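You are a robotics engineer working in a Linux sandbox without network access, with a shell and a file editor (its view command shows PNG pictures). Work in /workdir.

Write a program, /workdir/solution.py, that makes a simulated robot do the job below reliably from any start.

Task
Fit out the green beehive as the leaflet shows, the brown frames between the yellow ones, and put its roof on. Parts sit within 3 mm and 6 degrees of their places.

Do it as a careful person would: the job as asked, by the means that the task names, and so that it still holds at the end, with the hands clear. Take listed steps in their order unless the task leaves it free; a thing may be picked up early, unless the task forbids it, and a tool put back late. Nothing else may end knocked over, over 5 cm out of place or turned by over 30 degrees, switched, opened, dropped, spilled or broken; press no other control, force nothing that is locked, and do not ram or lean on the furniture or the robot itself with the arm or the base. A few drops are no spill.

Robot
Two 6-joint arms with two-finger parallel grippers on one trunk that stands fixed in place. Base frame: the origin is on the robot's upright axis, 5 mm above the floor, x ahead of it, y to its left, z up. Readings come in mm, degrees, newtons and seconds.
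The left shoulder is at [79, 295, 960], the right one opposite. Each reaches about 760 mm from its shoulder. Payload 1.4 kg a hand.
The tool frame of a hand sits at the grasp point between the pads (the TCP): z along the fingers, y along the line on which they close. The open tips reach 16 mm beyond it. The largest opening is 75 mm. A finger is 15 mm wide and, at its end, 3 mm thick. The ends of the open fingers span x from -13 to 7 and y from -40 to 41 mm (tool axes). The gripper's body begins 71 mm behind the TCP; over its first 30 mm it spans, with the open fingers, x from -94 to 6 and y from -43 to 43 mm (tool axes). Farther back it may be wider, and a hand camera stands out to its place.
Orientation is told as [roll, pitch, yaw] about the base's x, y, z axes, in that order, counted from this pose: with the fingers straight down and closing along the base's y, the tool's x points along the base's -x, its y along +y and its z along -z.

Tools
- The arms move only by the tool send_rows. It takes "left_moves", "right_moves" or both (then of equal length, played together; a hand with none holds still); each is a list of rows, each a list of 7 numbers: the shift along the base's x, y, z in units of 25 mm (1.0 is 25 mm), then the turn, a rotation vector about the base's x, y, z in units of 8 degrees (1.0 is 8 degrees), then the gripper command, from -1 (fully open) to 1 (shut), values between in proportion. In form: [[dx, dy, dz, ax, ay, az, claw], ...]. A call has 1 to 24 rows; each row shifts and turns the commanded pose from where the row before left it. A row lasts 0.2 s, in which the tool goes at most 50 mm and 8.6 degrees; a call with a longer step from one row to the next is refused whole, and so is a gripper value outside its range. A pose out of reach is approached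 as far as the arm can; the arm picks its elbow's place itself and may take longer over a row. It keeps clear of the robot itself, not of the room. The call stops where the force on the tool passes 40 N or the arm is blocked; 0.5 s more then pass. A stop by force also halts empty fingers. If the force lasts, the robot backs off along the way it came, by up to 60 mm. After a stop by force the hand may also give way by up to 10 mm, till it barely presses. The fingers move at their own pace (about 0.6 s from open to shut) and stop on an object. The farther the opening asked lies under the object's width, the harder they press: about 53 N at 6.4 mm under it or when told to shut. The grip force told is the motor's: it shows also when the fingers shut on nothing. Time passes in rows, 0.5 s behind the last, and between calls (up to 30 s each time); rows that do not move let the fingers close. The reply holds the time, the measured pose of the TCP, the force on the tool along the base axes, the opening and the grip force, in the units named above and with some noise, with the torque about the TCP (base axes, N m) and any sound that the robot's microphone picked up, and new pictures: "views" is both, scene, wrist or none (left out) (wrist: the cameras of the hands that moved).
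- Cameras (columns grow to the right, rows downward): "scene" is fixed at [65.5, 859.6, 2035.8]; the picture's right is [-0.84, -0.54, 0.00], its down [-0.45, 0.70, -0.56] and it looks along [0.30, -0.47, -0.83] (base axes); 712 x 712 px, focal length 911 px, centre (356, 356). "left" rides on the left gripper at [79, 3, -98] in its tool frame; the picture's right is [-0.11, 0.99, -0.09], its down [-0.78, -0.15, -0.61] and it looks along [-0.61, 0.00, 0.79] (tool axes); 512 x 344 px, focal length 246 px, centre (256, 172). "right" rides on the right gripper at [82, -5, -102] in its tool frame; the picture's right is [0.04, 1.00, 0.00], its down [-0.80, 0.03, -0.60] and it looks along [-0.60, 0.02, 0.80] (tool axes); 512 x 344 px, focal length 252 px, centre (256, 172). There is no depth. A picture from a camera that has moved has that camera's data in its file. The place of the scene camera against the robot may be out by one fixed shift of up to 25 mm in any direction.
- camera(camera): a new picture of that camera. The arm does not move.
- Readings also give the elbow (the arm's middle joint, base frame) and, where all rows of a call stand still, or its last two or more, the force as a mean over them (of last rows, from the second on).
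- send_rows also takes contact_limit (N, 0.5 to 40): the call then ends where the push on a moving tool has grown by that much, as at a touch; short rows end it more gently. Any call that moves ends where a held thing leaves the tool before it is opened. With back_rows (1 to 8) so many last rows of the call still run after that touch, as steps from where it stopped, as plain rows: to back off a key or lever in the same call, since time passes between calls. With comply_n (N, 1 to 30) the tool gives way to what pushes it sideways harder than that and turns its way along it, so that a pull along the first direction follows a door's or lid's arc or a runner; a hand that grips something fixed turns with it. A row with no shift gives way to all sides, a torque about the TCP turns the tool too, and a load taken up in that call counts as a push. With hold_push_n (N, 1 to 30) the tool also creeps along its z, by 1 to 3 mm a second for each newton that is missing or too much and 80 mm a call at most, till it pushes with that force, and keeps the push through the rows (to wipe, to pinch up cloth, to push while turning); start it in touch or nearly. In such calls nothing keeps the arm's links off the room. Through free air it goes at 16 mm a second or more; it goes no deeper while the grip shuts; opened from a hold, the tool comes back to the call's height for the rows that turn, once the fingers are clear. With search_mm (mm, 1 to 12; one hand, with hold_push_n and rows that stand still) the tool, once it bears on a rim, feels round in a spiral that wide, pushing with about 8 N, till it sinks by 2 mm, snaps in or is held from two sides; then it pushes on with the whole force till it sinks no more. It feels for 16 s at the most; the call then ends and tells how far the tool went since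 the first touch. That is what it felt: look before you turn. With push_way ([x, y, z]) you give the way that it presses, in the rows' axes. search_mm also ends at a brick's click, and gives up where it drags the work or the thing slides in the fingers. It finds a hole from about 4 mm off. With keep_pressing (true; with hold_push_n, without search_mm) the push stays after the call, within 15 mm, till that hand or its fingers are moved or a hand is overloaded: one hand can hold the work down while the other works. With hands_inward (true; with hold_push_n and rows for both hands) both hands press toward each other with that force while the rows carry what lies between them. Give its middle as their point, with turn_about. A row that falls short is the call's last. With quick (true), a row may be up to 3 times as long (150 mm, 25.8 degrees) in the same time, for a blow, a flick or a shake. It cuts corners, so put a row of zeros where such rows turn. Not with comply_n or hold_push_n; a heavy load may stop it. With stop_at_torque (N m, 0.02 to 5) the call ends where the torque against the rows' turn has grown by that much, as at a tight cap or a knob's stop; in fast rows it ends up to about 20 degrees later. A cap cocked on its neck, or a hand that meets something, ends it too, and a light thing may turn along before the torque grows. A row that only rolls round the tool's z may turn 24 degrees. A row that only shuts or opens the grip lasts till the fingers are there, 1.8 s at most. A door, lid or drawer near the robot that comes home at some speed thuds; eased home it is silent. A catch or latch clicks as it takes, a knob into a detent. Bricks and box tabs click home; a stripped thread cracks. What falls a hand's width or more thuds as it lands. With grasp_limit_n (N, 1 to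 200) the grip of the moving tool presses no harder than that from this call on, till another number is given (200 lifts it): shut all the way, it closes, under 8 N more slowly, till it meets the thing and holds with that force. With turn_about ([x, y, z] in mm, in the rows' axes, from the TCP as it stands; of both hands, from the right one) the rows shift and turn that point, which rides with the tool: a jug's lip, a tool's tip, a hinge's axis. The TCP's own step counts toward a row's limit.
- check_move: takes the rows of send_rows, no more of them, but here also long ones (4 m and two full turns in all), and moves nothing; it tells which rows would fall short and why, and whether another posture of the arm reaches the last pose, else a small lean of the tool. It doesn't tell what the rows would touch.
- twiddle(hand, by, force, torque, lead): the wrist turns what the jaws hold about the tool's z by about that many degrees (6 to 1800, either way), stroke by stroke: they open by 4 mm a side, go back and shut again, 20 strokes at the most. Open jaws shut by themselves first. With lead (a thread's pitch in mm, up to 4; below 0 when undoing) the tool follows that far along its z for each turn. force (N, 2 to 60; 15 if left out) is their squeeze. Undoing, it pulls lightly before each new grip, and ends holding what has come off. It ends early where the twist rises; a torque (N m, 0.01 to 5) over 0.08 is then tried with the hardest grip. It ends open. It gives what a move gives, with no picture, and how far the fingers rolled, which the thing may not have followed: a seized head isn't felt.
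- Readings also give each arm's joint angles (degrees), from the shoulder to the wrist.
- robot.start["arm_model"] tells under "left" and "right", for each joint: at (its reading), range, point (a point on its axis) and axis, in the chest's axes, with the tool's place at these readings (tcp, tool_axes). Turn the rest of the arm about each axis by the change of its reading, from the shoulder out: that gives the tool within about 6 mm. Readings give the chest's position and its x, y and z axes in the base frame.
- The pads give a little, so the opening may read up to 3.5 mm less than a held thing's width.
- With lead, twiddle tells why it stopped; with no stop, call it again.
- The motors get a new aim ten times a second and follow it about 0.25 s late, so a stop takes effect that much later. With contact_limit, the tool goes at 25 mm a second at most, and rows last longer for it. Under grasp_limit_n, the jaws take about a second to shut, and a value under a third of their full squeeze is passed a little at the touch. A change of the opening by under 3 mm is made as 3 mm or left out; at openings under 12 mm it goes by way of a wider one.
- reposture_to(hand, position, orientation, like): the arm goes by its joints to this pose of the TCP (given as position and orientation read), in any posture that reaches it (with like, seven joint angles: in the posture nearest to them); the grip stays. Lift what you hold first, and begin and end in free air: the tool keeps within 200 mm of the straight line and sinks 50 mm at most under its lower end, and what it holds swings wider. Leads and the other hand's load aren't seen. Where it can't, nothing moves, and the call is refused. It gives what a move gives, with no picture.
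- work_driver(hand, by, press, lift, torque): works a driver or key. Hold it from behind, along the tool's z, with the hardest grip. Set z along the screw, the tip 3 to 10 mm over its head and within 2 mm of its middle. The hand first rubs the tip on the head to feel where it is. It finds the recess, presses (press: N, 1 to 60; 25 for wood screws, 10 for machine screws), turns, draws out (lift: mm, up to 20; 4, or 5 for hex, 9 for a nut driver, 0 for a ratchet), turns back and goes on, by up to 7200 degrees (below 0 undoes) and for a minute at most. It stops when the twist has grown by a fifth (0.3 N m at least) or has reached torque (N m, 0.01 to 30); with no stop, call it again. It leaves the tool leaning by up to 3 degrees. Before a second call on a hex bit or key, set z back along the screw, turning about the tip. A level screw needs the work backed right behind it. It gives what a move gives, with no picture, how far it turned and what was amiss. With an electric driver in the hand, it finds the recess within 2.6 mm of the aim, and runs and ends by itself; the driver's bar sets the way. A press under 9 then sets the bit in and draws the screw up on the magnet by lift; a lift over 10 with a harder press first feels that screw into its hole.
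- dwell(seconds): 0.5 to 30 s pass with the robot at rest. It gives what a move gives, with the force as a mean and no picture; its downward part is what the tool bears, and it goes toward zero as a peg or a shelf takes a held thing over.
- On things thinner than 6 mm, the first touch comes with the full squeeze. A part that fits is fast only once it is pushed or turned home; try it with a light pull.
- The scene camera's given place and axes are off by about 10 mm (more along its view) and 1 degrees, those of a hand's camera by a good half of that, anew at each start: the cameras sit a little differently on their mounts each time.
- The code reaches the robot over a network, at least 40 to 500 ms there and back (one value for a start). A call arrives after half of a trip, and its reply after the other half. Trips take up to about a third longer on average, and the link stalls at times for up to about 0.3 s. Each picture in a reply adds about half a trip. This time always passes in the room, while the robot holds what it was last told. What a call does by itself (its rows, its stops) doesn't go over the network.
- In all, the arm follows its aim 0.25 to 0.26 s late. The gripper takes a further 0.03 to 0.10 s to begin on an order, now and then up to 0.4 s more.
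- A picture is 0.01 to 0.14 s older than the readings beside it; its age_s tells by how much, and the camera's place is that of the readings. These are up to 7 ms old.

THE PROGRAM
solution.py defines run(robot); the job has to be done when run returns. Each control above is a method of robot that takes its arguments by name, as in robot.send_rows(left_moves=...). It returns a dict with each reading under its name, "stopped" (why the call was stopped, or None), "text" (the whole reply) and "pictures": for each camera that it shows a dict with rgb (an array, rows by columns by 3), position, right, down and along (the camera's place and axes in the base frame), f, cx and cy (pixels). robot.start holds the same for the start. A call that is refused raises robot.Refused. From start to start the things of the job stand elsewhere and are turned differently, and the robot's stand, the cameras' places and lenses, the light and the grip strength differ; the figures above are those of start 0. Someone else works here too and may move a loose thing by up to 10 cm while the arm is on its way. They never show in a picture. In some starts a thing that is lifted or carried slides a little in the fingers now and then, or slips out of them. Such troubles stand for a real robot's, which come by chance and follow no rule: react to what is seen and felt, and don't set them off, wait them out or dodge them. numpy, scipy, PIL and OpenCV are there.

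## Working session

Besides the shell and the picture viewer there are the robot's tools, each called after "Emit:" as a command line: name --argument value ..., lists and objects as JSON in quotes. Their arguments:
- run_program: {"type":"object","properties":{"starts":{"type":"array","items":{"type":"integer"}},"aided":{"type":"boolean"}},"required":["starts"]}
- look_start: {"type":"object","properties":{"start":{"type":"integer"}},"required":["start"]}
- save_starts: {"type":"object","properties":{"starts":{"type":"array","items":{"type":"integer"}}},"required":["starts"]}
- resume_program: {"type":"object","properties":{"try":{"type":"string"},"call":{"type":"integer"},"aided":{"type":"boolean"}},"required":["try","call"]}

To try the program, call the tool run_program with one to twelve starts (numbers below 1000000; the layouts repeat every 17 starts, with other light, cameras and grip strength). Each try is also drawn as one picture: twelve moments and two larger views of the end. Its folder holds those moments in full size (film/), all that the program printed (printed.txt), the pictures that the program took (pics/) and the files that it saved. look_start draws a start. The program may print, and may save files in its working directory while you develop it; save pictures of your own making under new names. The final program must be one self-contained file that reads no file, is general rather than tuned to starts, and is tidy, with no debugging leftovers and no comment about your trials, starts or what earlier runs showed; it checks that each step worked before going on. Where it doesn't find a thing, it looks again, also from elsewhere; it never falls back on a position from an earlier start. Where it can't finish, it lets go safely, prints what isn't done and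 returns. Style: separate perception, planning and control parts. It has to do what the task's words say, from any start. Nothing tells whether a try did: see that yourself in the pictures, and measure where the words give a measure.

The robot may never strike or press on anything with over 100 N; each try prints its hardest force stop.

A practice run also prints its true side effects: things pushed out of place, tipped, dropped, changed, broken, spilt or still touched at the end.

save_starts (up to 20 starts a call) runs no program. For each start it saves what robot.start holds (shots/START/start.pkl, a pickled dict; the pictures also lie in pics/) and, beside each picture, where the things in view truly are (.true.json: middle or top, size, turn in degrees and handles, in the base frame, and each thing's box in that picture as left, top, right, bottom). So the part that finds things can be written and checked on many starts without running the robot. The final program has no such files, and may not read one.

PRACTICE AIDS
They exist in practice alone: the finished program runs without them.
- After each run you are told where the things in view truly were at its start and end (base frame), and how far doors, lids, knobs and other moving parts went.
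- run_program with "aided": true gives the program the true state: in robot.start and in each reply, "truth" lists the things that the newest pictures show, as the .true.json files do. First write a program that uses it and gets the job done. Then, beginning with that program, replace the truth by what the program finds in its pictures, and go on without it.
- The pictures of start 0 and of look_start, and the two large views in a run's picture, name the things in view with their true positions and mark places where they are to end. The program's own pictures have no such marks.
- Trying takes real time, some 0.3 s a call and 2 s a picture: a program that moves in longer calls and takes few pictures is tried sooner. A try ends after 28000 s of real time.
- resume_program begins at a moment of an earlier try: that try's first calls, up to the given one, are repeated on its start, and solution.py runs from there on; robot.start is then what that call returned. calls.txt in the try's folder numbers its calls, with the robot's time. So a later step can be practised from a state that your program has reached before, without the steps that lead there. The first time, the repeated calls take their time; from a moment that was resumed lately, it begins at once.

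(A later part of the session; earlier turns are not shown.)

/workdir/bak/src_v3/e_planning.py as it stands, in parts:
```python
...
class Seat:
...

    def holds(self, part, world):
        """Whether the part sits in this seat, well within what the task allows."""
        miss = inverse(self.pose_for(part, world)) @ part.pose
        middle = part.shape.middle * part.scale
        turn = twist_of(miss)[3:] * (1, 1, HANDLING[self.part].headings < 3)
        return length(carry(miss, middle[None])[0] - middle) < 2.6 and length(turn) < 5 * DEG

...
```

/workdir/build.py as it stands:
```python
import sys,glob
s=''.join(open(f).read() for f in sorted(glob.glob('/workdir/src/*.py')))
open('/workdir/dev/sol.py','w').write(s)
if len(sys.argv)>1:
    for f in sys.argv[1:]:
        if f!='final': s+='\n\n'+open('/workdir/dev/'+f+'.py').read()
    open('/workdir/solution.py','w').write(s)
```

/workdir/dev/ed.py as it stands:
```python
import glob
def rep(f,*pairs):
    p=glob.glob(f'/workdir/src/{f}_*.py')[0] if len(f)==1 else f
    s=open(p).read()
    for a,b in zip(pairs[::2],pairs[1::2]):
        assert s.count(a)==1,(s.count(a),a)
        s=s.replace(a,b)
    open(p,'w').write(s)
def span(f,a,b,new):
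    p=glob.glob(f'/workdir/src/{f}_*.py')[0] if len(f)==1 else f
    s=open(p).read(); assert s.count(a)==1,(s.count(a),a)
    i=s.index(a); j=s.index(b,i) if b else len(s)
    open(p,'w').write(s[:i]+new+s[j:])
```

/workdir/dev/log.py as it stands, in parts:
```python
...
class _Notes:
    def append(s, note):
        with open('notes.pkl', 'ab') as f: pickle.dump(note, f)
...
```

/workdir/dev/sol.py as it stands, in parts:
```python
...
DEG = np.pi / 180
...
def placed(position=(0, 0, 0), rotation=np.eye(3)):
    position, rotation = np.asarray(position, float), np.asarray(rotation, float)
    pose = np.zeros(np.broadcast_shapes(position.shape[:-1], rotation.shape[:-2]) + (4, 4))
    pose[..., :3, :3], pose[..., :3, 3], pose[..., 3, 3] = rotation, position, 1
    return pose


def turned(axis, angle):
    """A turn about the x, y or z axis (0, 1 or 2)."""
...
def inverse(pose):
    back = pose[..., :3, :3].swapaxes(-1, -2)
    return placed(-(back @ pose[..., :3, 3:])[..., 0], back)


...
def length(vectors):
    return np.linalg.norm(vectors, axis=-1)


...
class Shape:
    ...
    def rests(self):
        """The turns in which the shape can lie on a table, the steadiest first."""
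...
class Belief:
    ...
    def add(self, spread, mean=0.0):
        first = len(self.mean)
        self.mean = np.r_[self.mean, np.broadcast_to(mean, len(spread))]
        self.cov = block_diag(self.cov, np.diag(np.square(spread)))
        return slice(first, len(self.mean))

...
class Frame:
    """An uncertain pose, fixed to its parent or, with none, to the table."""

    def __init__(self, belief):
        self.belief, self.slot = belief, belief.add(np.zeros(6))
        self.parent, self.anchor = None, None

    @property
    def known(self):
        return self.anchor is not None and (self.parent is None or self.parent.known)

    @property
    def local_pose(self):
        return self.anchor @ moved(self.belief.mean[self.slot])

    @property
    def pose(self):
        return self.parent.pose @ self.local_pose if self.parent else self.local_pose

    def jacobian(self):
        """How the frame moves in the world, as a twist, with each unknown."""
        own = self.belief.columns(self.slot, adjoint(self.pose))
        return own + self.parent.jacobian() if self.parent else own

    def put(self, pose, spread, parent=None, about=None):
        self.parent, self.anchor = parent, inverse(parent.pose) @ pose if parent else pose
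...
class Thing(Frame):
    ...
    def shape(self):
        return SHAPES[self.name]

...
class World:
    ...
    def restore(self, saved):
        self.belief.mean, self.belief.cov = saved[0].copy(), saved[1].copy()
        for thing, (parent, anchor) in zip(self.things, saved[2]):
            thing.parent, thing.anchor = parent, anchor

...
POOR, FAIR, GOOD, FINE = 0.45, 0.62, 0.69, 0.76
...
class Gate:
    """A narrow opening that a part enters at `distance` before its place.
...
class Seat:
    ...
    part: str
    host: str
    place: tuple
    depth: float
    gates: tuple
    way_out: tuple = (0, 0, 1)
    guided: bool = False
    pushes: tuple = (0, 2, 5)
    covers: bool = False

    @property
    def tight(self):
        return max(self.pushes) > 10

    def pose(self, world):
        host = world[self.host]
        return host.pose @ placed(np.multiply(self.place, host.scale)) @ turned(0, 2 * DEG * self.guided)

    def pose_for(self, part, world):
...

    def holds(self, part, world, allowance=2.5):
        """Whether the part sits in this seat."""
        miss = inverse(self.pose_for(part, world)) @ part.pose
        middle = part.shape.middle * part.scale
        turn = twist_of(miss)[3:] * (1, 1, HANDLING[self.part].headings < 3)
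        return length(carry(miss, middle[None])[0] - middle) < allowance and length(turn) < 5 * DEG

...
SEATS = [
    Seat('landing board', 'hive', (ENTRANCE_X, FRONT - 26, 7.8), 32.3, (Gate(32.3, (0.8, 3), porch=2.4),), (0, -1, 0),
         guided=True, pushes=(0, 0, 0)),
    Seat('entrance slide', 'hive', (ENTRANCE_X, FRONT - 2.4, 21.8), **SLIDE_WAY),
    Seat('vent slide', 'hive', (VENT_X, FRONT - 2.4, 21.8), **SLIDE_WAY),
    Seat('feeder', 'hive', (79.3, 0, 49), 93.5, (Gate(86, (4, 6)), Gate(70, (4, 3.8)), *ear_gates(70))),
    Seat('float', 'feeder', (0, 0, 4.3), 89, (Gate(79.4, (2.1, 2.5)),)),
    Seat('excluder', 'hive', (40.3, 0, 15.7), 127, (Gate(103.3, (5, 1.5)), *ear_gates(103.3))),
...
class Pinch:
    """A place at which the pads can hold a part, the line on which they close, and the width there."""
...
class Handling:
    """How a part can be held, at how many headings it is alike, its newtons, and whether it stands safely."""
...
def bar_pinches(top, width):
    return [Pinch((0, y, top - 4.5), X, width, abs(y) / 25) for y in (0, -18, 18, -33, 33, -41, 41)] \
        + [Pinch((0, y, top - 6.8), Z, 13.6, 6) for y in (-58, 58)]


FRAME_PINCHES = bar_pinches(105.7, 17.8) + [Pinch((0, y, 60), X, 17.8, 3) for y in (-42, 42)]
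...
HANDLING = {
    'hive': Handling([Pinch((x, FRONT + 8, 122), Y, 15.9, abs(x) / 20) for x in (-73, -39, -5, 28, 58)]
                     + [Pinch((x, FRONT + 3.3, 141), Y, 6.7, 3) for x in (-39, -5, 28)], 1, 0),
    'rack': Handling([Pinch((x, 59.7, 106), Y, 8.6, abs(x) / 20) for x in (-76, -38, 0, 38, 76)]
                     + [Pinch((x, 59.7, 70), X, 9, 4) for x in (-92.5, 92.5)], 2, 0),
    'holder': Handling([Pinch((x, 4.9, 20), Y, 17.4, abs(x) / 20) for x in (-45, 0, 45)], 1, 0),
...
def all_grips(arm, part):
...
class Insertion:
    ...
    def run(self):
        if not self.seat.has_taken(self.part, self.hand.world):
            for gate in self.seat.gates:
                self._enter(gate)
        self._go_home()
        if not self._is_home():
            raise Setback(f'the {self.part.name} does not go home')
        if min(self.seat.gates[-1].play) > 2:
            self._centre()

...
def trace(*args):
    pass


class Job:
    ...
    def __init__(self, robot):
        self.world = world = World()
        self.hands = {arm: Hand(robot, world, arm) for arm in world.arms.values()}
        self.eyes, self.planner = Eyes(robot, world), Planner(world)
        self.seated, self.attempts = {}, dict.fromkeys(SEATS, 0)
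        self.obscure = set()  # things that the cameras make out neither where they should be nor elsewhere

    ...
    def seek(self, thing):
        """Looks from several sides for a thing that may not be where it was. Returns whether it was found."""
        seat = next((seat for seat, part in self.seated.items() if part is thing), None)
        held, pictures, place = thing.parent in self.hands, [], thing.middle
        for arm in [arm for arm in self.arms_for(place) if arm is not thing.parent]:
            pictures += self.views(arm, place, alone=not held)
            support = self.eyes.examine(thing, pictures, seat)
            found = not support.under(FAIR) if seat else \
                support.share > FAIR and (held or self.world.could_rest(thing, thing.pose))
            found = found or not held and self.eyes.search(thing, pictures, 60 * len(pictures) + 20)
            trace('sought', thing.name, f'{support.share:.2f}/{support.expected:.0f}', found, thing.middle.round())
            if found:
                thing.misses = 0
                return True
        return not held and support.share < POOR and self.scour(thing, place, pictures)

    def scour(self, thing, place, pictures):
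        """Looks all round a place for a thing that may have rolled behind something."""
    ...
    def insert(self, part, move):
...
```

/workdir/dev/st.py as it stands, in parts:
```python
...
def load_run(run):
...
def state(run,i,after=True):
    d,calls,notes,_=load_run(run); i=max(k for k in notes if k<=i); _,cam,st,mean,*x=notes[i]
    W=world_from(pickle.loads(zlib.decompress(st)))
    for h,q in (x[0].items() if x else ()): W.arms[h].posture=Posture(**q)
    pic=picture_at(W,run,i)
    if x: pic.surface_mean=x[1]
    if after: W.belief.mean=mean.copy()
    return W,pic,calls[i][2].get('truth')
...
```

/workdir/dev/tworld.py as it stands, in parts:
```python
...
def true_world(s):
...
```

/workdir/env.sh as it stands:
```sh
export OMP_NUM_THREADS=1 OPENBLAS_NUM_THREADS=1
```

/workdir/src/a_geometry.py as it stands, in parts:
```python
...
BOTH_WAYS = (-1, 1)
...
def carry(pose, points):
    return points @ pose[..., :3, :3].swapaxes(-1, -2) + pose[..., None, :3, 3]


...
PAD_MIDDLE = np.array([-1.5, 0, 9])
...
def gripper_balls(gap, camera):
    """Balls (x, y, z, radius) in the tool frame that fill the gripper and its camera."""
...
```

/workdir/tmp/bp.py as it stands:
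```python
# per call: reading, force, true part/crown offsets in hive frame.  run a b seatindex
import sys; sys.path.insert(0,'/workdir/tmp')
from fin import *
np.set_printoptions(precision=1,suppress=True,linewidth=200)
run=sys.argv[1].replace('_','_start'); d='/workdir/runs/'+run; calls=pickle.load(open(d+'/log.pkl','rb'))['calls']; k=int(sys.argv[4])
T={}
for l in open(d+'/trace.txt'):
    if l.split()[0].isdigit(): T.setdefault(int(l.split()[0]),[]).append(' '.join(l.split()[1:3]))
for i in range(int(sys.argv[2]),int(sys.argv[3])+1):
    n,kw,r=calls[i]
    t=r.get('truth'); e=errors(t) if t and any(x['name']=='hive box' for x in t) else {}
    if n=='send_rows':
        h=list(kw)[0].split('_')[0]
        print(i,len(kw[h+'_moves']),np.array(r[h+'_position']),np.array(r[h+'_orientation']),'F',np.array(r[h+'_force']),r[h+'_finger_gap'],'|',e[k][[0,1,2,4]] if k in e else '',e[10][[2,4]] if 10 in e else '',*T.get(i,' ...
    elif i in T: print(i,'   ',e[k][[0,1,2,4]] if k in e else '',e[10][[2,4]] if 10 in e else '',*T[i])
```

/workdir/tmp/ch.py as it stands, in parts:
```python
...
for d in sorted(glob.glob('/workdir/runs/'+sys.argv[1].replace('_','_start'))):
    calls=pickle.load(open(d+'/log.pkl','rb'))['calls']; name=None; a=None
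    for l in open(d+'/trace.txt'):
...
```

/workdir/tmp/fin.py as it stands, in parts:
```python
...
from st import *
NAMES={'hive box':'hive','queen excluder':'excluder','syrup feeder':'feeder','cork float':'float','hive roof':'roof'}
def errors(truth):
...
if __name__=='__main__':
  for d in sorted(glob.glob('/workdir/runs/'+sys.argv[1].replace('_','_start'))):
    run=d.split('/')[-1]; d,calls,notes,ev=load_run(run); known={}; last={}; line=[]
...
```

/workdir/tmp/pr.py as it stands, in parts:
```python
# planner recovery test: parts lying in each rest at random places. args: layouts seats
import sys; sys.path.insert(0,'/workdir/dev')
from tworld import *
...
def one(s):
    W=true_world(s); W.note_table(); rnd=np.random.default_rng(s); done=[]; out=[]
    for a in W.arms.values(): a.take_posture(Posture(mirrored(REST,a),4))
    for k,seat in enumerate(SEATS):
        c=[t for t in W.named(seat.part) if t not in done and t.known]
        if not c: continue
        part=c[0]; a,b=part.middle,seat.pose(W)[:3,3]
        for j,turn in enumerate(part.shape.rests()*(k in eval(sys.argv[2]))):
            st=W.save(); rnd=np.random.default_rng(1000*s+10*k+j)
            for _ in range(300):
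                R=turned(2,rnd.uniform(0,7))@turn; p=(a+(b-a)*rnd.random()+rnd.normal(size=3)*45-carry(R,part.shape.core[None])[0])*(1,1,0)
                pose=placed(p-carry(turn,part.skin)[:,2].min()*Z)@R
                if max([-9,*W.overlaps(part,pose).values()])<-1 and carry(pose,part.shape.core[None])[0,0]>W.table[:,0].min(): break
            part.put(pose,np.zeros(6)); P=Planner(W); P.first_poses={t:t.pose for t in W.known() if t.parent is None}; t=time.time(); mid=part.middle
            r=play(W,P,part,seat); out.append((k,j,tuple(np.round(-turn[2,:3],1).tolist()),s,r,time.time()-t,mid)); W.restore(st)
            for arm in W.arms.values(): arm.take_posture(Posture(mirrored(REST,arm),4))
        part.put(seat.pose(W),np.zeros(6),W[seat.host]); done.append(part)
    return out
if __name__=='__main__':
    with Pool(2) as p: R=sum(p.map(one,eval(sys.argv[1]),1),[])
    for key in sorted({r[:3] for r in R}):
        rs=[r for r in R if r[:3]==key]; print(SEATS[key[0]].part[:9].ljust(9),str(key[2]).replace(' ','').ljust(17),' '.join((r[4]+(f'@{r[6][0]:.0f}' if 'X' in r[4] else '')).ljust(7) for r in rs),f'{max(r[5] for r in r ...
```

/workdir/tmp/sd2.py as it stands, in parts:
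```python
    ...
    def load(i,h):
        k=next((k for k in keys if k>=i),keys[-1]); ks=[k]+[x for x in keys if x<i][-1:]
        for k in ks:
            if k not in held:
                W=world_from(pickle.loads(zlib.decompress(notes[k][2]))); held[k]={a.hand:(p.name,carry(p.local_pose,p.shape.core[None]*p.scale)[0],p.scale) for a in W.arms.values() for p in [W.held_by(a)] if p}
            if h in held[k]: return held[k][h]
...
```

```bash
cd /workdir; . ./env.sh; kill -- -$(cat /tmp/bash_jobs.1000/0de5ca0d9d6b/pid); python - <<'E'
s=open('tmp/pr.py').read()
s=s.replace("W.restore(st)\n","W.restore(st); open('/workdir/tmp/pr.txt','a').write(repr(out[-1][:6]+(mid.round().tolist(),))+'\\n')\n")
s=s.replace("""    with Pool(2) as p: R=sum(p.map(one,eval(sys.argv[1]),1),[])
""","""    if len(sys.argv)>1:
        open('/workdir/tmp/pr.txt','w')
        with Pool(2) as p: p.map(one,eval(sys.argv[1]),1)
    R=[eval(l) for l in open('/workdir/tmp/pr.txt')]
""")
open('tmp/pr.py','w').write(s)
E
(nohup python tmp/pr.py 'range(4)' '(0,1,3,4,5,6,10,11,12,13)' > tmp/pr.out 2>&1 &) ; grep -h -A14 "MOVE ('float" runs/020_start78/trace.txt runs/020_start84/trace.txt | sed 's/  */ /g; s/ cpu.*//' | cut -c1-140; python tmp/bp.py 020_78 404 418 4;  python tmp/bp.py 020_84 406 420 4
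```

```text
370 MOVE ('float', 'r40 w12 [0.0 0.0 68.0]', 1.5, 'seat')
386 before grasp [0.1 -0.3 0.0 -0.2 0.2 -0.2] gap 33.5 float:82/151
389 lifted [0.0 0.3 0.0 -0.2 0.2 -0.1] gap 10.9 float:83/124
395 lookout [-68. 15. 109. 4. 38. -87.]
403 hover 80.5 aim [0. 0.] [1.2 -0.9 88.2] [-0.0 -0.2 -0.1] max 88.3 hive:81/368,83/357 float:80/123,72/58
404 lined [-0.1 0.3] [0.1 0.0 86.1] [0.3 0.3 0.2] max 86.5 
408 stroke [0.5 -0.9 75.0] [-0.3 -0.2 0.2] max 75.3 hive:81/440,82/357 float:77/111,69/22
413 home None [-0.3 -0.3 0.3] [-0.1 -0.0 0.1] max 0.3 hive:87/203,83/310 float:-,-
418 examine 0.63/24 0.64/27
418 SEATED float [0.1 -0.1 0.1 0.1 -0.0 -0.0] hive:81/356,83/330 feede:75/48,79/45
418 MOVE ('excluder', 'r36 w12 [0.0 0.0 113.9]', 1.9, 'seat')
435 before grasp [1.1 0.4 0.7 0.2 0.3 0.0] gap 33.9 rack:78/248 exclu:81/123
438 lifted [1.2 0.2 0.8 0.0 0.2 -0.0] gap 11.3 exclu:82/116
444 lookout [ -21. 45. 54. 54. -47. -105.]
453 hover 104.7 aim [0. 0.] [-1.7 -0.4 108.9] [-0.2 0.1 -0.0] max 109.1 hive:81/367,82/256 exclu:81/117,80/77
--
371 MOVE ('float', 'l44 w11 [0.0 0.0 62.5]', 3.6, 'seat')
385 before grasp [0.1 0.5 0.9 0.3 0.1 -0.0] gap 33.0 float:78/133
388 lifted [-0.1 -0.2 0.9 -0.3 -0.1 0.6] gap 10.0 float:83/116
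394 lookout [ 32. -1. 109. 22. 9. 107.]
402 hover 74.1 aim [0. 0.] [-1.6 0.5 80.6] [0.1 0.2 -0.4] max 80.7 hive:82/348,83/295 float:82/108,65/54
403 lined [ 0.3 -0.6] [-0.5 -1.0 79.8] [-0.4 0.0 0.0] max 80.0 
406 stroke [1.1 -0.7 65.6] [0.5 -1.2 0.4] max 66.3 hive:82/377,79/277 float:81/98,59/17
411 home None [-1.9 0.8 0.5] [0.1 0.3 -0.1] max 0.7 hive:88/231,83/223 float:-,-
415 centred [0.3 0.9 0.2] [0.0 -0.2 -0.1] max 0.3 hive:88/228,83/217 float:-,-
420 examine 0.68/26 0.69/26
420 SEATED float [0.9 0.8 0.0 -0.0 0.0 0.0] hive:84/373,80/260 feede:72/48,62/12
420 MOVE ('excluder', 'r60 w11 [0.0 16.8 104.8]', 8.6, 'seat')
436 before grasp [-0.5 0.6 0.4 -0.1 -0.5 -0.6] gap 27.6 rack:83/324 exclu:79/84
439 lifted [0.2 0.3 -0.0 -0.2 -0.7 0.3] gap 10.3 exclu:78/109
445 lookout [ -1. 37. 55. 74. -37. -55.]
404 2 [ 516.  -170.5  950.7] [  1.1 -40.1 -17.1] F [-1.6 -0.8  0.1] 10.9 | [-0.3 -2.2 85.2  0. ] [-137.2    0. ] lined [-0.1
405 4 [ 515.9 -170.5  942.4] [  1.5 -40.3 -17.3] F [-0.2  1.5  1.5] 10.9 | [-1.2 -2.4 77.2  0. ] [-137.2    0. ]
406 4 [ 515.9 -170.4  939.9] [  1.6 -40.4 -17.4] F [1.1 0.9 0.5] 10.9 | [-1.2 -2.4 74.2  0. ] [-137.2    0. ]
408     [-1.2 -2.4 74.2  0. ] [-137.2    0. ] stroke [0.5
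409 6 [ 516.8 -167.7  915.9] [  1.7 -40.4 -17.6] F [1.9 0.8 1.4] 10.9 | [-1.5 -1.5 50.2  0. ] [-137.2    0. ]
410 7 [ 515.5 -168.4  889.1] [  1.6 -40.3 -17.3] F [1.7 0.  0.6] 10.9 | [-1.2 -2.4 24.2  0. ] [-137.2    0. ]
411 6 [ 514.9 -168.5  864.7] [  1.4 -40.2 -17.2] F [-0.2 -0.3  1.1] 10.9 | [-0.  -3.1  0.2  0. ] [-137.2    0. ]
413     [-0.  -3.1  0.2  0. ] [-137.2    0. ] home None
414 2 [ 515.2 -169.   864.9] [  1.4 -40.2 -17.3] F [-1.1  0.7  0.8] 10.9 | [-0.  -3.1  0.2  0. ] [-137.2    0. ]
415 5 [ 513.8 -170.1  864. ] [  1.1 -39.9 -17.1] F [-0.1  0.1  1.7] 18.9 | [-1.  -3.4 -0.8  0. ] [-137.2    0. ]
416 8 [ 504.  -167.   904.8] [  1.1 -39.6 -17.1] F [-0.1  0.3 -1.5] 18.9 | [-0.  -3.1 -0.8  0. ] [-137.2    0. ]
418     [-0.  -3.1 -0.8  0. ] [-137.2    0. ] examine 0.63/24 SEATED float MOVE ('excluder',
406     [-1.1 -0.5 65.8  1. ] [-126.    0.] stroke [1.1
407 6 [563.   81.7 913.6] [  1.3 -43.2  23.3] F [ 3.1 -1.6  0.2] 10.0 | [ 1.1 -2.7 43.8  1. ] [-126.    0.]
408 6 [562.9  83.  889.1] [  1.7 -43.5  23.5] F [ 0.3 -0.1  0.4] 10.0 | [-0.7 -1.8 19.8  0. ] [-126.    0.]
409 6 [563.6  81.3 869.7] [  1.2 -43.3  23.6] F [ 0.1 -0.4  0.2] 10.0 | [ 1.6 -1.8  0.8  1. ] [-126.    0.]
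411     [ 1.6 -1.8  0.8  1. ] [-126.    0.] home None
412 2 [564.8  83.6 870.9] [  2.1 -43.7  22.7] F [-0.5 -0.4  0. ] 10.0 | [ 1.1 -0.4  0.8  0. ] [-126.    0.]
413 2 [563.5  84.4 870. ] [  2.  -43.4  23.3] F [-1.9  0.6 -0.9] 10.0 | [-0.7 -1.8 -0.2  0. ] [-126.    0.]
415     [-0.7 -1.8 -0.2  0. ] [-126.    0.] centred [0.3
416 2 [562.6  84.4 870.1] [  2.2 -43.2  23.1] F [ 0.1 -0.5  0.8] 10.0 | [-1.1 -2.7  0.8  1. ] [-126.    0.]
417 5 [562.3  84.3 870. ] [  2.2 -43.1  23.1] F [ 0.8 -0.9 -0.2] 18.0 | [-1.1 -2.7 -0.2  0. ] [-126.    0.]
418 8 [551.6  79.  912.6] [  2.3 -43.1  22.8] F [ 0.7 -0.2 -1.3] 18.0 | [-1.1 -2.7 -0.2  0. ] [-126.    0.]
420     [-1.1 -2.7 -0.2  0. ] [-126.    0.] examine 0.68/26 SEATED float MOVE ('excluder',
```

```bash
cd /workdir; . ./env.sh; cat > tmp/fa.py <<'E'
# mean true errors of each seat (last known) over runs
import sys; sys.path.insert(0,'/workdir/tmp')
from fin import *
np.set_printoptions(precision=1,suppress=True,linewidth=200); A={}
for d in sorted(sum((glob.glob('/workdir/runs/'+a.replace('_','_start')) for a in sys.argv[1:]),[])):
    calls=pickle.load(open(d+'/log.pkl','rb'))['calls']; K={}
    for c in calls[::4]:
        tr=c[2].get('truth') if isinstance(c[2],dict) else None
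        if tr and any(t['name']=='hive box' for t in tr):
            for k,e in errors(tr).items():
                if length(e[:3])<4.5: K.setdefault(k,[]).append(e)
    K={k:np.mean(v[-40:],0) for k,v in K.items()}
    for k,e in K.items(): A.setdefault(k,[]).append(e)
    if 4 in K and 3 in K: print(d[-2:],K[3][:2],K[4][:2],(K[4]-K[3])[:2],end=' | ')
print()
for k,v in sorted(A.items()): print(SEATS[k].part.ljust(15),np.mean(v,0),np.std(v,0),round(length(np.array(v)[:,:3]).max(),1))
E
python tmp/fa.py '020_*' '019_*'; cat tmp/pr.txt | wc -l
```

```text
62 [ 0.5 -0.1] [ 0.5 -0.1] [-0.  0.] | 63 [ 0.8 -0.5] [ 0.5 -1.5] [-0.3 -1. ] | 65 [0.3 0.6] [0.3 1. ] [0.  0.4] | 69 [0.3 0.3] [1.3 0.5] [1.  0.2] | 70 [0.7 0.7] [ 2. -1.] [ 1.3 -1.7] | 72 [0.2 1. ] [-0.2  2.7] [-0.4  1.7] | 73 [ 0.1 -0.3] [1.3 0.9] [1.3 1.1] | 75 [0.6 0.4] [ 0.8 -1.6] [ 0.2 -2. ] | 76 [0.1 0.9] [0.1 0.9] [0. 0.] | 77 [ 1.3 -0.6] [0.1 0.7] [-1.2  1.3] | 78 [ 0.7 -1.9] [ 0.9 -2.8] [ 0.2 -0.9] | 79 [ 1.  -0.6] [ 1.3 -1.6] [ 0.4 -1. ] | 80 [ 0.5 -1.5] [ 0.4 -1.9] [-0.1 -0.4] | 81 [ 0. -1.] [ 0.6 -1.9] [ 0.5 -0.9] | 82 [ 0.8 -0.2] [-0.1  0.2] [-0.9  0.4] | 83 [ 0.3 -0.2] [ 0.4 -0.8] [ 0.1 -0.7] | 84 [ 0.1 -1. ] [-0.4 -3. ] [-0.5 -2. ] | 85 [ 0.2 -0.4] [-0.8 -2.2] [-1.1 -1.8] | 86 [0.4 0. ] [ 0.1 -1.3] [-0.2 -1.3] | 87 [ 0.4 -0.2] [ 1.  -1.1] [ 0.7 -0.9] | 88 [0.4 0.2] [0.7 1.1] [0.3 1. ] | 89 [0.6 1.9] [0.2 0.9] [-0.4 -0.9] | 
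landing board   [-0.1 -1.   0.3 -0.1  0. ] [0.6 0.7 0.4 0.6 0. ] 2.2
entrance slide  [ 0.2 -1.3 -0.3  0.   2. ] [0.8 0.4 0.5 0.  0. ] 2.3
vent slide      [-0.2 -1.1 -0.3  0.   2. ] [0.7 0.5 0.5 0.  0. ] 2.6
feeder          [ 0.5 -0.1 -0.  -0.   0. ] [0.3 0.8 0.4 0.1 0. ] 2.2
float           [ 0.5 -0.5  0.  -0.1  0. ] [0.6 1.5 0.4 0.3 0. ] 3.1
excluder        [-0.3  0.3  0.3 -0.   0. ] [0.5 0.7 0.4 0.4 0. ] 1.9
brood frame     [-0.   0.  -0.3 -0.1  0. ] [0.3 0.7 0.5 0.2 0. ] 2.0
brood frame     [ 0.1 -0.  -0.3 -0.   0. ] [0.6 0.8 0.5 0.4 0. ] 2.3
honey frame     [-0.  -0.1 -0.3 -0.1  0. ] [0.4 0.7 0.5 0.3 0.1] 1.6
honey frame     [ 0.3 -0.1 -0.2  0.   0. ] [0.4 0.8 0.5 0.  0. ] 1.9
crown board     [ 0.2 -0.1  0.4 -0.1  0. ] [0.6 0.6 0.4 0.5 0. ] 1.4
feed bung       [0.2 0.1 1.  0.  0.9] [0.7 0.8 0.9 0.  1.3] 4.1
cell plug       [0.2 0.  1.2 0.  1. ] [0.6 0.9 0.6 0.  1.3] 2.4
roof            [ 0.1 -0.   0.3 -0.1  0.1] [0.6 0.9 1.  0.5 0.1] 4.1
42
```

```bash
cd /workdir; . ./env.sh; cat > tmp/fb.py <<'E'
import sys; sys.path.insert(0,'/workdir/tmp')
from fin import *
np.set_printoptions(precision=1,suppress=True,linewidth=200)
for d in sorted(sum((glob.glob('/workdir/runs/'+a.replace('_','_start')) for a in sys.argv[1:]),[])):
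    run=d.split('/')[-1]; n=[int(l.split()[0]) for l in open(d+'/trace.txt') if "MOVE ('crown" in l]
    if not n: continue
    calls=load_run(run)[1]; K={}
    for c in calls[n[0]-150:n[0]:2]:
        tr=c[2].get('truth') if isinstance(c[2],dict) else None
        if tr and any(t['name']=='hive box' for t in tr):
            for k,e in errors(tr).items(): K.setdefault(k,[]).append(e)
    last=[int(l.split()[0]) for l in open(d+'/trace.txt') if "SEATED honey" in l][-1]; out=[]
    for i in (last,n[0]):
        W,_,_=state(run,i); b=lambda t:(inverse(W['hive'].pose)@W[t].pose)[:2,3]-(79.3*W[t].scale,0); out+=[b('feeder'),b('float')]
    print(d[-2:],'true',np.mean(K[3],0)[:2],np.mean(K[4],0)[:2],'belief',*out,[l.split()[3] for l in open(d+'/trace.txt') if 'sought float' in l]); load_run.cache_clear()
E
python tmp/fb.py '020_*' '019_7[025]'
```

```text
70 true [1.  0.9] [ 1.5 -1.1] belief [0.5 0.3] [1.6 0.2] [0.5 0.4] [ 2.4 -0.6] ['0.63/84']
72 true [0.5 1.8] [-0.   3.1] belief [0.5 0.1] [-0.6  2.8] [0.5 0.2] [-0.7  2.8] []
75 true [ 0.7 -0.5] [ 0.8 -1.6] belief [ 0.2 -0.4] [ 0.7 -0.5] [ 0.2 -0.4] [ 0.7 -0.4] ['0.51/51', '0.56/83']
78 true [ 0.7 -1.8] [ 0.9 -2.8] belief [-0.3 -2.2] [-0.6 -2.5] [-0.2 -2. ] [ 0.1 -2.4] ['0.64/46']
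79 true [ 1.5 -0.5] [ 1.5 -1.5] belief [-0.2 -0.8] [ 0. -1.] [-0.1 -0.7] [ 0.8 -1.4] ['0.54/54', '0.59/87']
80 true [ 0.5 -1.5] [ 0.5 -1.7] belief [-0.  -1.4] [-0.3 -2.2] [ 2.3 -2.2] [ 1.5 -2.3] ['0.58/71', '0.59/106']
81 true [ 0.6 -1.2] [ 0.6 -2. ] belief [ 0.9 -1.3] [ 0.6 -1.6] [ 0.9 -1.3] [ 0.8 -1.8] ['0.55/47', '0.59/97']
82 true [ 0.1 -0.1] [-0.1  0.6] belief [-0.2 -1.7] [-0.4 -0.9] [-0.1 -1.5] [ 0.1 -0.8] ['0.57/52', '0.58/99']
83 true [-0.5 -1.2] [ 0.2 -0.8] belief [ 1.  -0.5] [ 0.8 -0.6] [ 1.  -0.6] [ 1.5 -0.8] ['0.58/37', '0.66/96', '0.50/51', '0.59/107']
84 true [ 0.6 -1.3] [-0.3 -3.1] belief [ 0.7 -1.3] [-0.7 -2.8] [ 0.8 -1.2] [-0.6 -2.6] []
85 true [ 0.2 -0.4] [-0.3 -2.3] belief [ 0.7 -1.7] [-0.5 -2.5] [ 0.7 -1.7] [-0.7 -2.6] []
86 true [0.3 0.6] [ 0.1 -1.3] belief [ 1. -0.] [ 0.3 -1.6] [1. 0.] [ 0.8 -1. ] ['0.53/46', '0.55/75']
87 true [ 1.  -0.1] [ 1.2 -1.1] belief [ 0.2 -0.2] [0.5 0.3] [ 0.2 -0.2] [0.5 0.3] []
88 true [0.4 0.2] [0.7 1.1] belief [ 0.6 -0.3] [-0.4  0.5] [ 0.6 -0.2] [0.6 0.7] ['0.61/40', '0.60/78']
89 true [0.6 1.9] [0.2 0.9] belief [0.6 0.3] [0.4 0.5] [0.6 0.3] [0.4 0.5] ['0.54/50', '0.62/93']
```

```bash
cd /workdir; . ./env.sh; cd dev; python - <<'E'
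from ed import rep, span
rep('e','''    def pose(self, world):
        host = world[self.host]
        return host.pose @ placed(np.multiply(self.place, host.scale)) @ turned(0, 2 * DEG * self.guided)
''','''    @property
    def roomy(self):
        return min(self.gates[-1].play) > 2

    def pose(self, world):
        """A part with much play makes up for most of what its host is out of place."""
        host = world[self.host]
        amends = sum((seat.pose(world) - host.pose)[:3, 3] for seat in SEATS if self.roomy and seat.part == self.host)
        return placed(amends * np.array([0.7, 0.7, 0])) @ host.pose @ placed(np.multiply(self.place, host.scale)) \\
            @ turned(0, 2 * DEG * self.guided)
''',"def holds(self, part, world, allowance=2.5):","def holds(self, part, world):","- middle) < allowance and","- middle) < self.allowance and",
"    covers: bool = False\n","    covers: bool = False\n    allowance: float = 2.5\n","(Gate(79.4, (2.1, 2.5)),)),","(Gate(79.4, (2.1, 2.2)),), allowance=2.2),")
rep('g',"if min(self.seat.gates[-1].play) > 2:","if self.seat.roomy:")
rep('h',"""        return not held and support.share < POOR and self.scour(thing, place, pictures)
""","""        if seat and support.share > POOR:
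            self.obscure.add(thing)
            return True
        return not held and support.share < POOR and self.scour(thing, place, pictures)
""","# things that the cameras make out neither where they should be nor elsewhere","# things that the cameras make out neither well where they should be, nor elsewhere")
E
cd ..; python tmp/pr.py
```

```text
landing b (-0.0,-0.0,-1.0)  /1      T/0     2s
landing b (0.0,0.4,0.9)     Xp@452  Xp@353  12s
landing b (0.0,-1.0,-0.0)   Xp@427  Xp@394  11s
landing b (0.0,1.0,-0.0)    T/1     H/1     1s
landing b (1.0,-0.0,-0.0)   H/1     H/7     1s
landing b (-1.0,0.0,-0.0)   H/0     H/2     1s
entrance  (0.0,1.0,-0.0)    HH/1    HH/2    5s
entrance  (0.0,-0.9,-0.4)   H/1     H/3     1s
entrance  (0.8,-0.6,-0.0)   H/1     Xp@455  14s
entrance  (-0.8,-0.6,-0.0)  H/1     Xp@517  9s
entrance  (0.0,-0.0,1.0)    H/1     H/2     1s
feeder    (1.0,-0.0,-0.0)   Xp@570  Xp@340  13s
feeder    (-1.0,-0.0,-0.0)  Xp@682  Xp@312  16s
feeder    (-0.0,-0.0,-1.0)  T/1     /1      1s
feeder    (-0.0,-0.0,1.0)   DH/1    H/1     8s
feeder    (0.0,-1.0,-0.2)   Xp@628  /1      5s
feeder    (0.0,1.0,-0.2)    DT/2    /1      10s
float     (-0.0,-0.0,-1.0)  /1      /1      1s
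float     (-1.0,-0.0,0.2)   X@435   DX@408  71s
float     (1.0,-0.0,0.2)    X@440   X@376   31s
float     (0.0,0.8,0.5)     X@448   X@365   48s
float     (0.0,-0.8,0.5)    Xp@501  DX@387  70s
float     (-0.3,-0.8,0.6)   Xp@402  26s
excluder  (1.0,-0.0,-0.1)   Xp@558  17s
excluder  (-1.0,-0.0,-0.0)  Xp@522  15s
excluder  (-0.0,0.0,1.0)    Xp@689  9s
excluder  (0.0,1.0,-0.1)    Xp@603  9s
excluder  (0.0,-1.0,-0.1)   DH/5    12s
```

```bash
cd /workdir; . ./env.sh; pkill -f tmp/pr.py; cd dev; python - <<'E'
from ed import rep, span
span('e',"def bar_pinches(top, width):","HANDLING = {",'''def frame_pinches(top, width, sheet):
    """On the top bar, by an ear, and by the sheet."""
    return [Pinch((0, y, top - 4.5), X, width, abs(y) / 25) for y in (0, -18, 18, -33, 33, -41, 41)] \\
        + [Pinch((side * (11 - width / 2), y, top - 6.8), Z, 13.6, 6) for side in BOTH_WAYS for y in (-62, 62)] \\
        + [Pinch((0, y, z), X, sheet, 4) for y, z in ((-42, 60), (42, 60), (0, 8))]


def post_pinches(height, step, cost):
    return [Pinch((0, 0, height), turned(2, angle * DEG)[:3, 0], 11.8, cost) for angle in range(0, 180, step)]


# The costly pinches are for parts that have fallen over.
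SLIDE_PINCHES = [Pinch((0, -14, 52), X, 13.4), Pinch((0, 0, 51), X, 40, 1.5), Pinch((0, 0, 12), X, 40, 1.5),
                 Pinch((0, 0, 9), Y, 4.1, 0.5), Pinch((0, -10, 53), Y, 23.9, 0.5),
                 Pinch((-12, 0, 30), Z, 59.9, 6), Pinch((12, 0, 30), Z, 59.9, 6)]
''')
rep('e',"""                              + [Pinch((x, 0, 5), Y, 52, 6) for x in (-26, 26)], 1, 0.2),
""","""                              + [Pinch((x, 0, 5), Y, 52, 6) for x in (-26, 26)]
                              + [Pinch((x, 0, 3.5), turned(0, -20 * DEG)[:3, 1], 50.6, 6) for x in (-26, 26)]
                              + [Pinch((0, 19, 2.6), Z, 5.2, 6)], 1, 0.2),
""","[Pinch((0, 58, 76.8), Z, 13.7, 6), Pinch((0, 36, 30), X, 46.4, 4)], 2, 0.75),",
"[Pinch((0, 61, 76.8), Z, 13.7, 6), Pinch((0, 42, 30), X, 46.4, 4), Pinch((0, 0, 8), X, 46.4, 4)],\n                       2, 0.75),",
"Handling([Pinch((0, 0, 67), turned(2, angle * DEG)[:3, 0], 11.8) for angle in range(0, 180, 15)], 2, 0.15),",
"Handling(post_pinches(67, 15, 0) + post_pinches(36, 30, 4) + [Pinch((0, 38, 3.3), X, 38.3, 6)], 2, 0.15),",
"Handling(bar_pinches(116.8, 12), 2","Handling(frame_pinches(116.8, 12, 3.4), 2",
"'brood frame': Handling(FRAME_PINCHES,","'brood frame': Handling(frame_pinches(105.7, 17.8, 17.7),",
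"'honey frame': Handling(FRAME_PINCHES,","'honey frame': Handling(frame_pinches(105.7, 17.8, 17.7),")
E
cd ..; python build.py; sed -n '/^def gripper_balls/,/^TRUNK/p' src/a_geometry.py; cat > tmp/pq.py <<'E'
# which grips exist for each part and rest, by table clearance alone
import sys; sys.path.insert(0,'/workdir/dev')
from tworld import *
W=true_world(0); arm=W.arms['left']
for n in ['landing board','entrance slide','feeder','float','excluder','brood frame','feed bung','cell plug']:
    t=W[n]; G=all_grips(arm,t); print(n,len(G))
    for turn in t.shape.rests():
        pose=placed(-carry(turn,t.skin)[:,2].min()*Z)@turn; ok={}
        for h in HANDLING[n].turns:
          for g in G:
            T=pose@h@g.tool
            if T[2,2]>-.45: continue
            b=gripper_balls(g.width+3,arm.camera_mount[:3,3]); c=(carry(T,b[:,:3])[:,2]-b[:,3]).min()
            if c>-.2: ok.setdefault((tuple((carry(g.tool,PAD_MIDDLE[None])[0]/t.scale).round().astype(int).tolist()),round(g.width/t.scale)),[]).append(c)
        print('  ',np.round(-turn[2,:3],1),' '.join(f'{k[0]}w{k[1]}:{len(v)}/{max(v):.0f}'.replace(' ','') for k,v in list(ok.items())[:6]))
E
python tmp/pq.py
```

```text
def gripper_balls(gap, camera):
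    """Balls (x, y, z, radius) in the tool frame that fill the gripper and its camera."""
    balls = []
    for z in (14.8, 10, 5, 0, -6, -13, -21, -30, -41, -58):
        back, front, thickness = (np.interp(-z, -FINGER[:, 0], FINGER[:, i]) for i in (1, 2, 3))
        radius = thickness / 2 + 0.3
        for side in BOTH_WAYS:
            y = side * (gap / 2 + radius)
            balls.append(ball_row((back + 0.7 * radius, y, z), (front - 0.8 * radius, y, z), radius, 4))
    balls += [ball_row((-85, y, -80), (-3, y, -80), 12, 5) for y in (-32, -11, 11, 32)]
    housing = camera + (6, 0, -10)
    balls += [ball_row((-44, 0, -105), (-44, 0, -170), 32, 3), [[-82, 0, -97, 16]],
              ball_row((0, 0, -124), housing, 8, 5), [[*housing, 20]]]
    return np.vstack(balls)


def gripper_blocks(gap):
    """Corner sets in the tool frame whose convex hulls cover the fingers and their carriage."""
    blocks = [grid((-94, 8), np.multiply(BOTH_WAYS, max(52, gap / 2 + 26)), (-60, -90))]
    for side in BOTH_WAYS:
        sections = [grid((back, front), (side * gap / 2, side * (gap / 2 + thickness)), (z,))
                    for z, back, front, thickness in FINGER]
        blocks += [np.vstack(pair) for pair in zip(sections, sections[1:])]
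    return blocks


LINK_BALLS = {1: ball_row((0, 0, 0), (0, 0, 264), 46, 7),
              2: ball_row((-60, 0, 40), (-60, 0, 245), 40, 6),
              3: np.array([[0, 0, 35, 36], [-45, 0, 45, 36], [-68, 0, 74, 40]])}
# The bench that bears the arms, in the base frame: lowest and highest corner.
TRUNK = np.array([[-200.0, -460, 805], [160, 460, 895]])
landing board 956
   [-0. -0. -1.] (0,-21,18)w29:34/11 (0,-21,17)w29:14/10 (0,-21,16)w10:46/9
   [0.  0.4 0.9] (-26,0,3)w51:28/4 (-26,0,4)w51:16/2 (26,0,3)w51:28/4 (26,0,4)w51:16/2
   [ 0. -1. -0.] (0,19,3)w5:60/39
   [ 0.  1. -0.] (0,-21,18)w29:32/41 (0,-21,17)w29:5/41
   [ 1. -0. -0.] (0,-21,16)w10:20/29 (-26,0,5)w52:64/56 (26,0,5)w52:34/2 (-26,0,3)w51:11/56 (-26,0,4)w51:49/56 (26,0,4)w51:16/2
   [-1.  0. -0.] (0,-21,16)w10:20/29 (-26,0,5)w52:34/2 (26,0,5)w52:64/56 (-26,0,3)w51:3/2 (-26,0,4)w51:16/2 (26,0,3)w51:11/56
entrance slide 1117
   [ 0.  1. -0.] (0,-14,52)w13:46/5
   [ 0.  -0.9 -0.4] (0,0,51)w40:50/16
   [ 0.8 -0.6 -0. ] (0,0,9)w4:42/9 (-12,0,30)w60:52/21 (12,0,30)w60:12/1
   [-0.8 -0.6 -0. ] (0,0,9)w4:42/9 (-12,0,30)w60:12/1 (12,0,30)w60:52/21
   [ 0. -0.  1.] (0,-14,52)w13:3/1 (0,0,51)w40:35/2 (0,0,12)w40:62/42 (0,0,9)w4:62/45
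feeder 455
   [ 1. -0. -0.] (0,61,77)w14:34/17
   [-1. -0. -0.] (0,61,77)w14:34/17
   [-0. -0. -1.] (22,-15,72)w2:82/67 (22,0,72)w2:84/67 (22,15,72)w2:82/67 (0,42,30)w46:84/24 (0,0,8)w46:12/1
   [-0. -0.  1.] (0,42,30)w46:110/48 (0,0,8)w46:124/71
   [ 0.  -1.  -0.2] (22,-15,72)w2:24/70 (22,0,72)w2:26/55 (22,15,72)w2:24/70 (0,61,77)w14:58/117 (0,42,30)w46:64/92 (0,0,8)w46:78/45
   [ 0.   1.  -0.2] (22,-15,72)w2:24/70 (22,0,72)w2:26/55 (22,15,72)w2:24/70 (0,42,30)w46:64/92 (0,0,8)w46:78/45 (0,61,77)w14:58/117
float 2138
   [-0. -0. -1.] (0,0,67)w12:1488/62 (0,0,36)w12:696/30
   [-1.  -0.   0.2] (0,0,67)w12:4/-0 (0,0,36)w12:154/6
   [ 1.  -0.   0.2] (0,0,67)w12:12/0 (0,0,36)w12:158/6
   [0.  0.8 0.5] (0,0,36)w12:58/15 (0,38,3)w38:84/67
   [ 0.  -0.8  0.5] (0,0,36)w12:58/15 (0,38,3)w38:84/67
   [-0.3 -0.8  0.6] (0,0,36)w12:58/14 (0,38,3)w38:62/60
excluder 1404
   [ 1.  -0.  -0.1] (-5,-62,110)w14:37/4 (-5,62,110)w14:38/4 (5,-62,110)w14:38/4 (5,62,110)w14:37/4
   [-1. -0. -0.] (5,-62,110)w14:37/4 (5,62,110)w14:37/4 (-5,-62,110)w14:37/4 (-5,62,110)w14:37/4
   [-0.  0.  1.] (0,-42,60)w3:88/51 (0,42,60)w3:88/51 (0,0,8)w3:124/105
   [ 0.   1.  -0.1] (0,0,112)w12:94/57 (0,-18,112)w12:81/76 (0,18,112)w12:81/76 (0,-33,112)w12:74/91 (0,33,112)w12:74/91 (0,-41,112)w12:73/99
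   [ 0.  -1.  -0.1] (0,0,112)w12:94/57 (0,-18,112)w12:81/76 (0,18,112)w12:81/76 (0,-33,112)w12:74/91 (0,33,112)w12:74/91 (0,-41,112)w12:72/99
brood frame 1494
   [ 1. -0. -0.] (-2,-62,99)w14:26/4 (-2,62,99)w14:26/4 (2,-62,99)w14:26/4 (2,62,99)w14:26/4
   [-1.  0. -0.] (2,-62,99)w14:26/4 (2,62,99)w14:26/4 (-2,-62,99)w14:26/4 (-2,62,99)w14:26/4
   [-0. -0.  1.] (0,-42,60)w18:82/40 (0,42,60)w18:82/40 (0,0,8)w18:124/94
   [-0. -0. -1.] (0,0,101)w18:124/97 (0,-18,101)w18:124/97 (0,18,101)w18:124/97 (0,-33,101)w18:118/97 (0,33,101)w18:118/97 (0,-41,101)w18:116/97
   [-0.1  1.  -0.1] (0,0,101)w18:104/55 (0,-18,101)w18:84/73 (0,18,101)w18:84/73 (0,-33,101)w18:78/88 (0,33,101)w18:78/88 (0,-41,101)w18:77/96
   [-0.  -1.  -0.1] (0,0,101)w18:104/57 (0,-18,101)w18:84/75 (0,18,101)w18:84/75 (0,-33,101)w18:78/91 (0,33,101)w18:78/91 (0,-41,101)w18:77/99
feed bung 360
   [-0. -0.  1.] (0,0,12)w39:1056/5
   [-0. -0. -1.] (0,0,21)w39:1200/14 (0,0,12)w39:1056/5
   [-0.7  0.3 -0.6] (0,0,21)w39:842/14 (0,0,12)w39:376/8
   [ 0.3  0.9 -0. ] (0,0,21)w39:360/9 (0,0,12)w39:360/9
cell plug 360
   [ 0. -0.  1.] (0,0,12)w30:1056/5
   [-0.9  0.5 -0. ] (0,0,21)w30:220/6 (0,0,12)w30:220/6
   [-0. -0. -1.] (0,0,21)w30:1200/14 (0,0,12)w30:1056/5
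   [-0.8  0.4 -0.4] (0,0,21)w30:482/11 (0,0,12)w30:264/7
```

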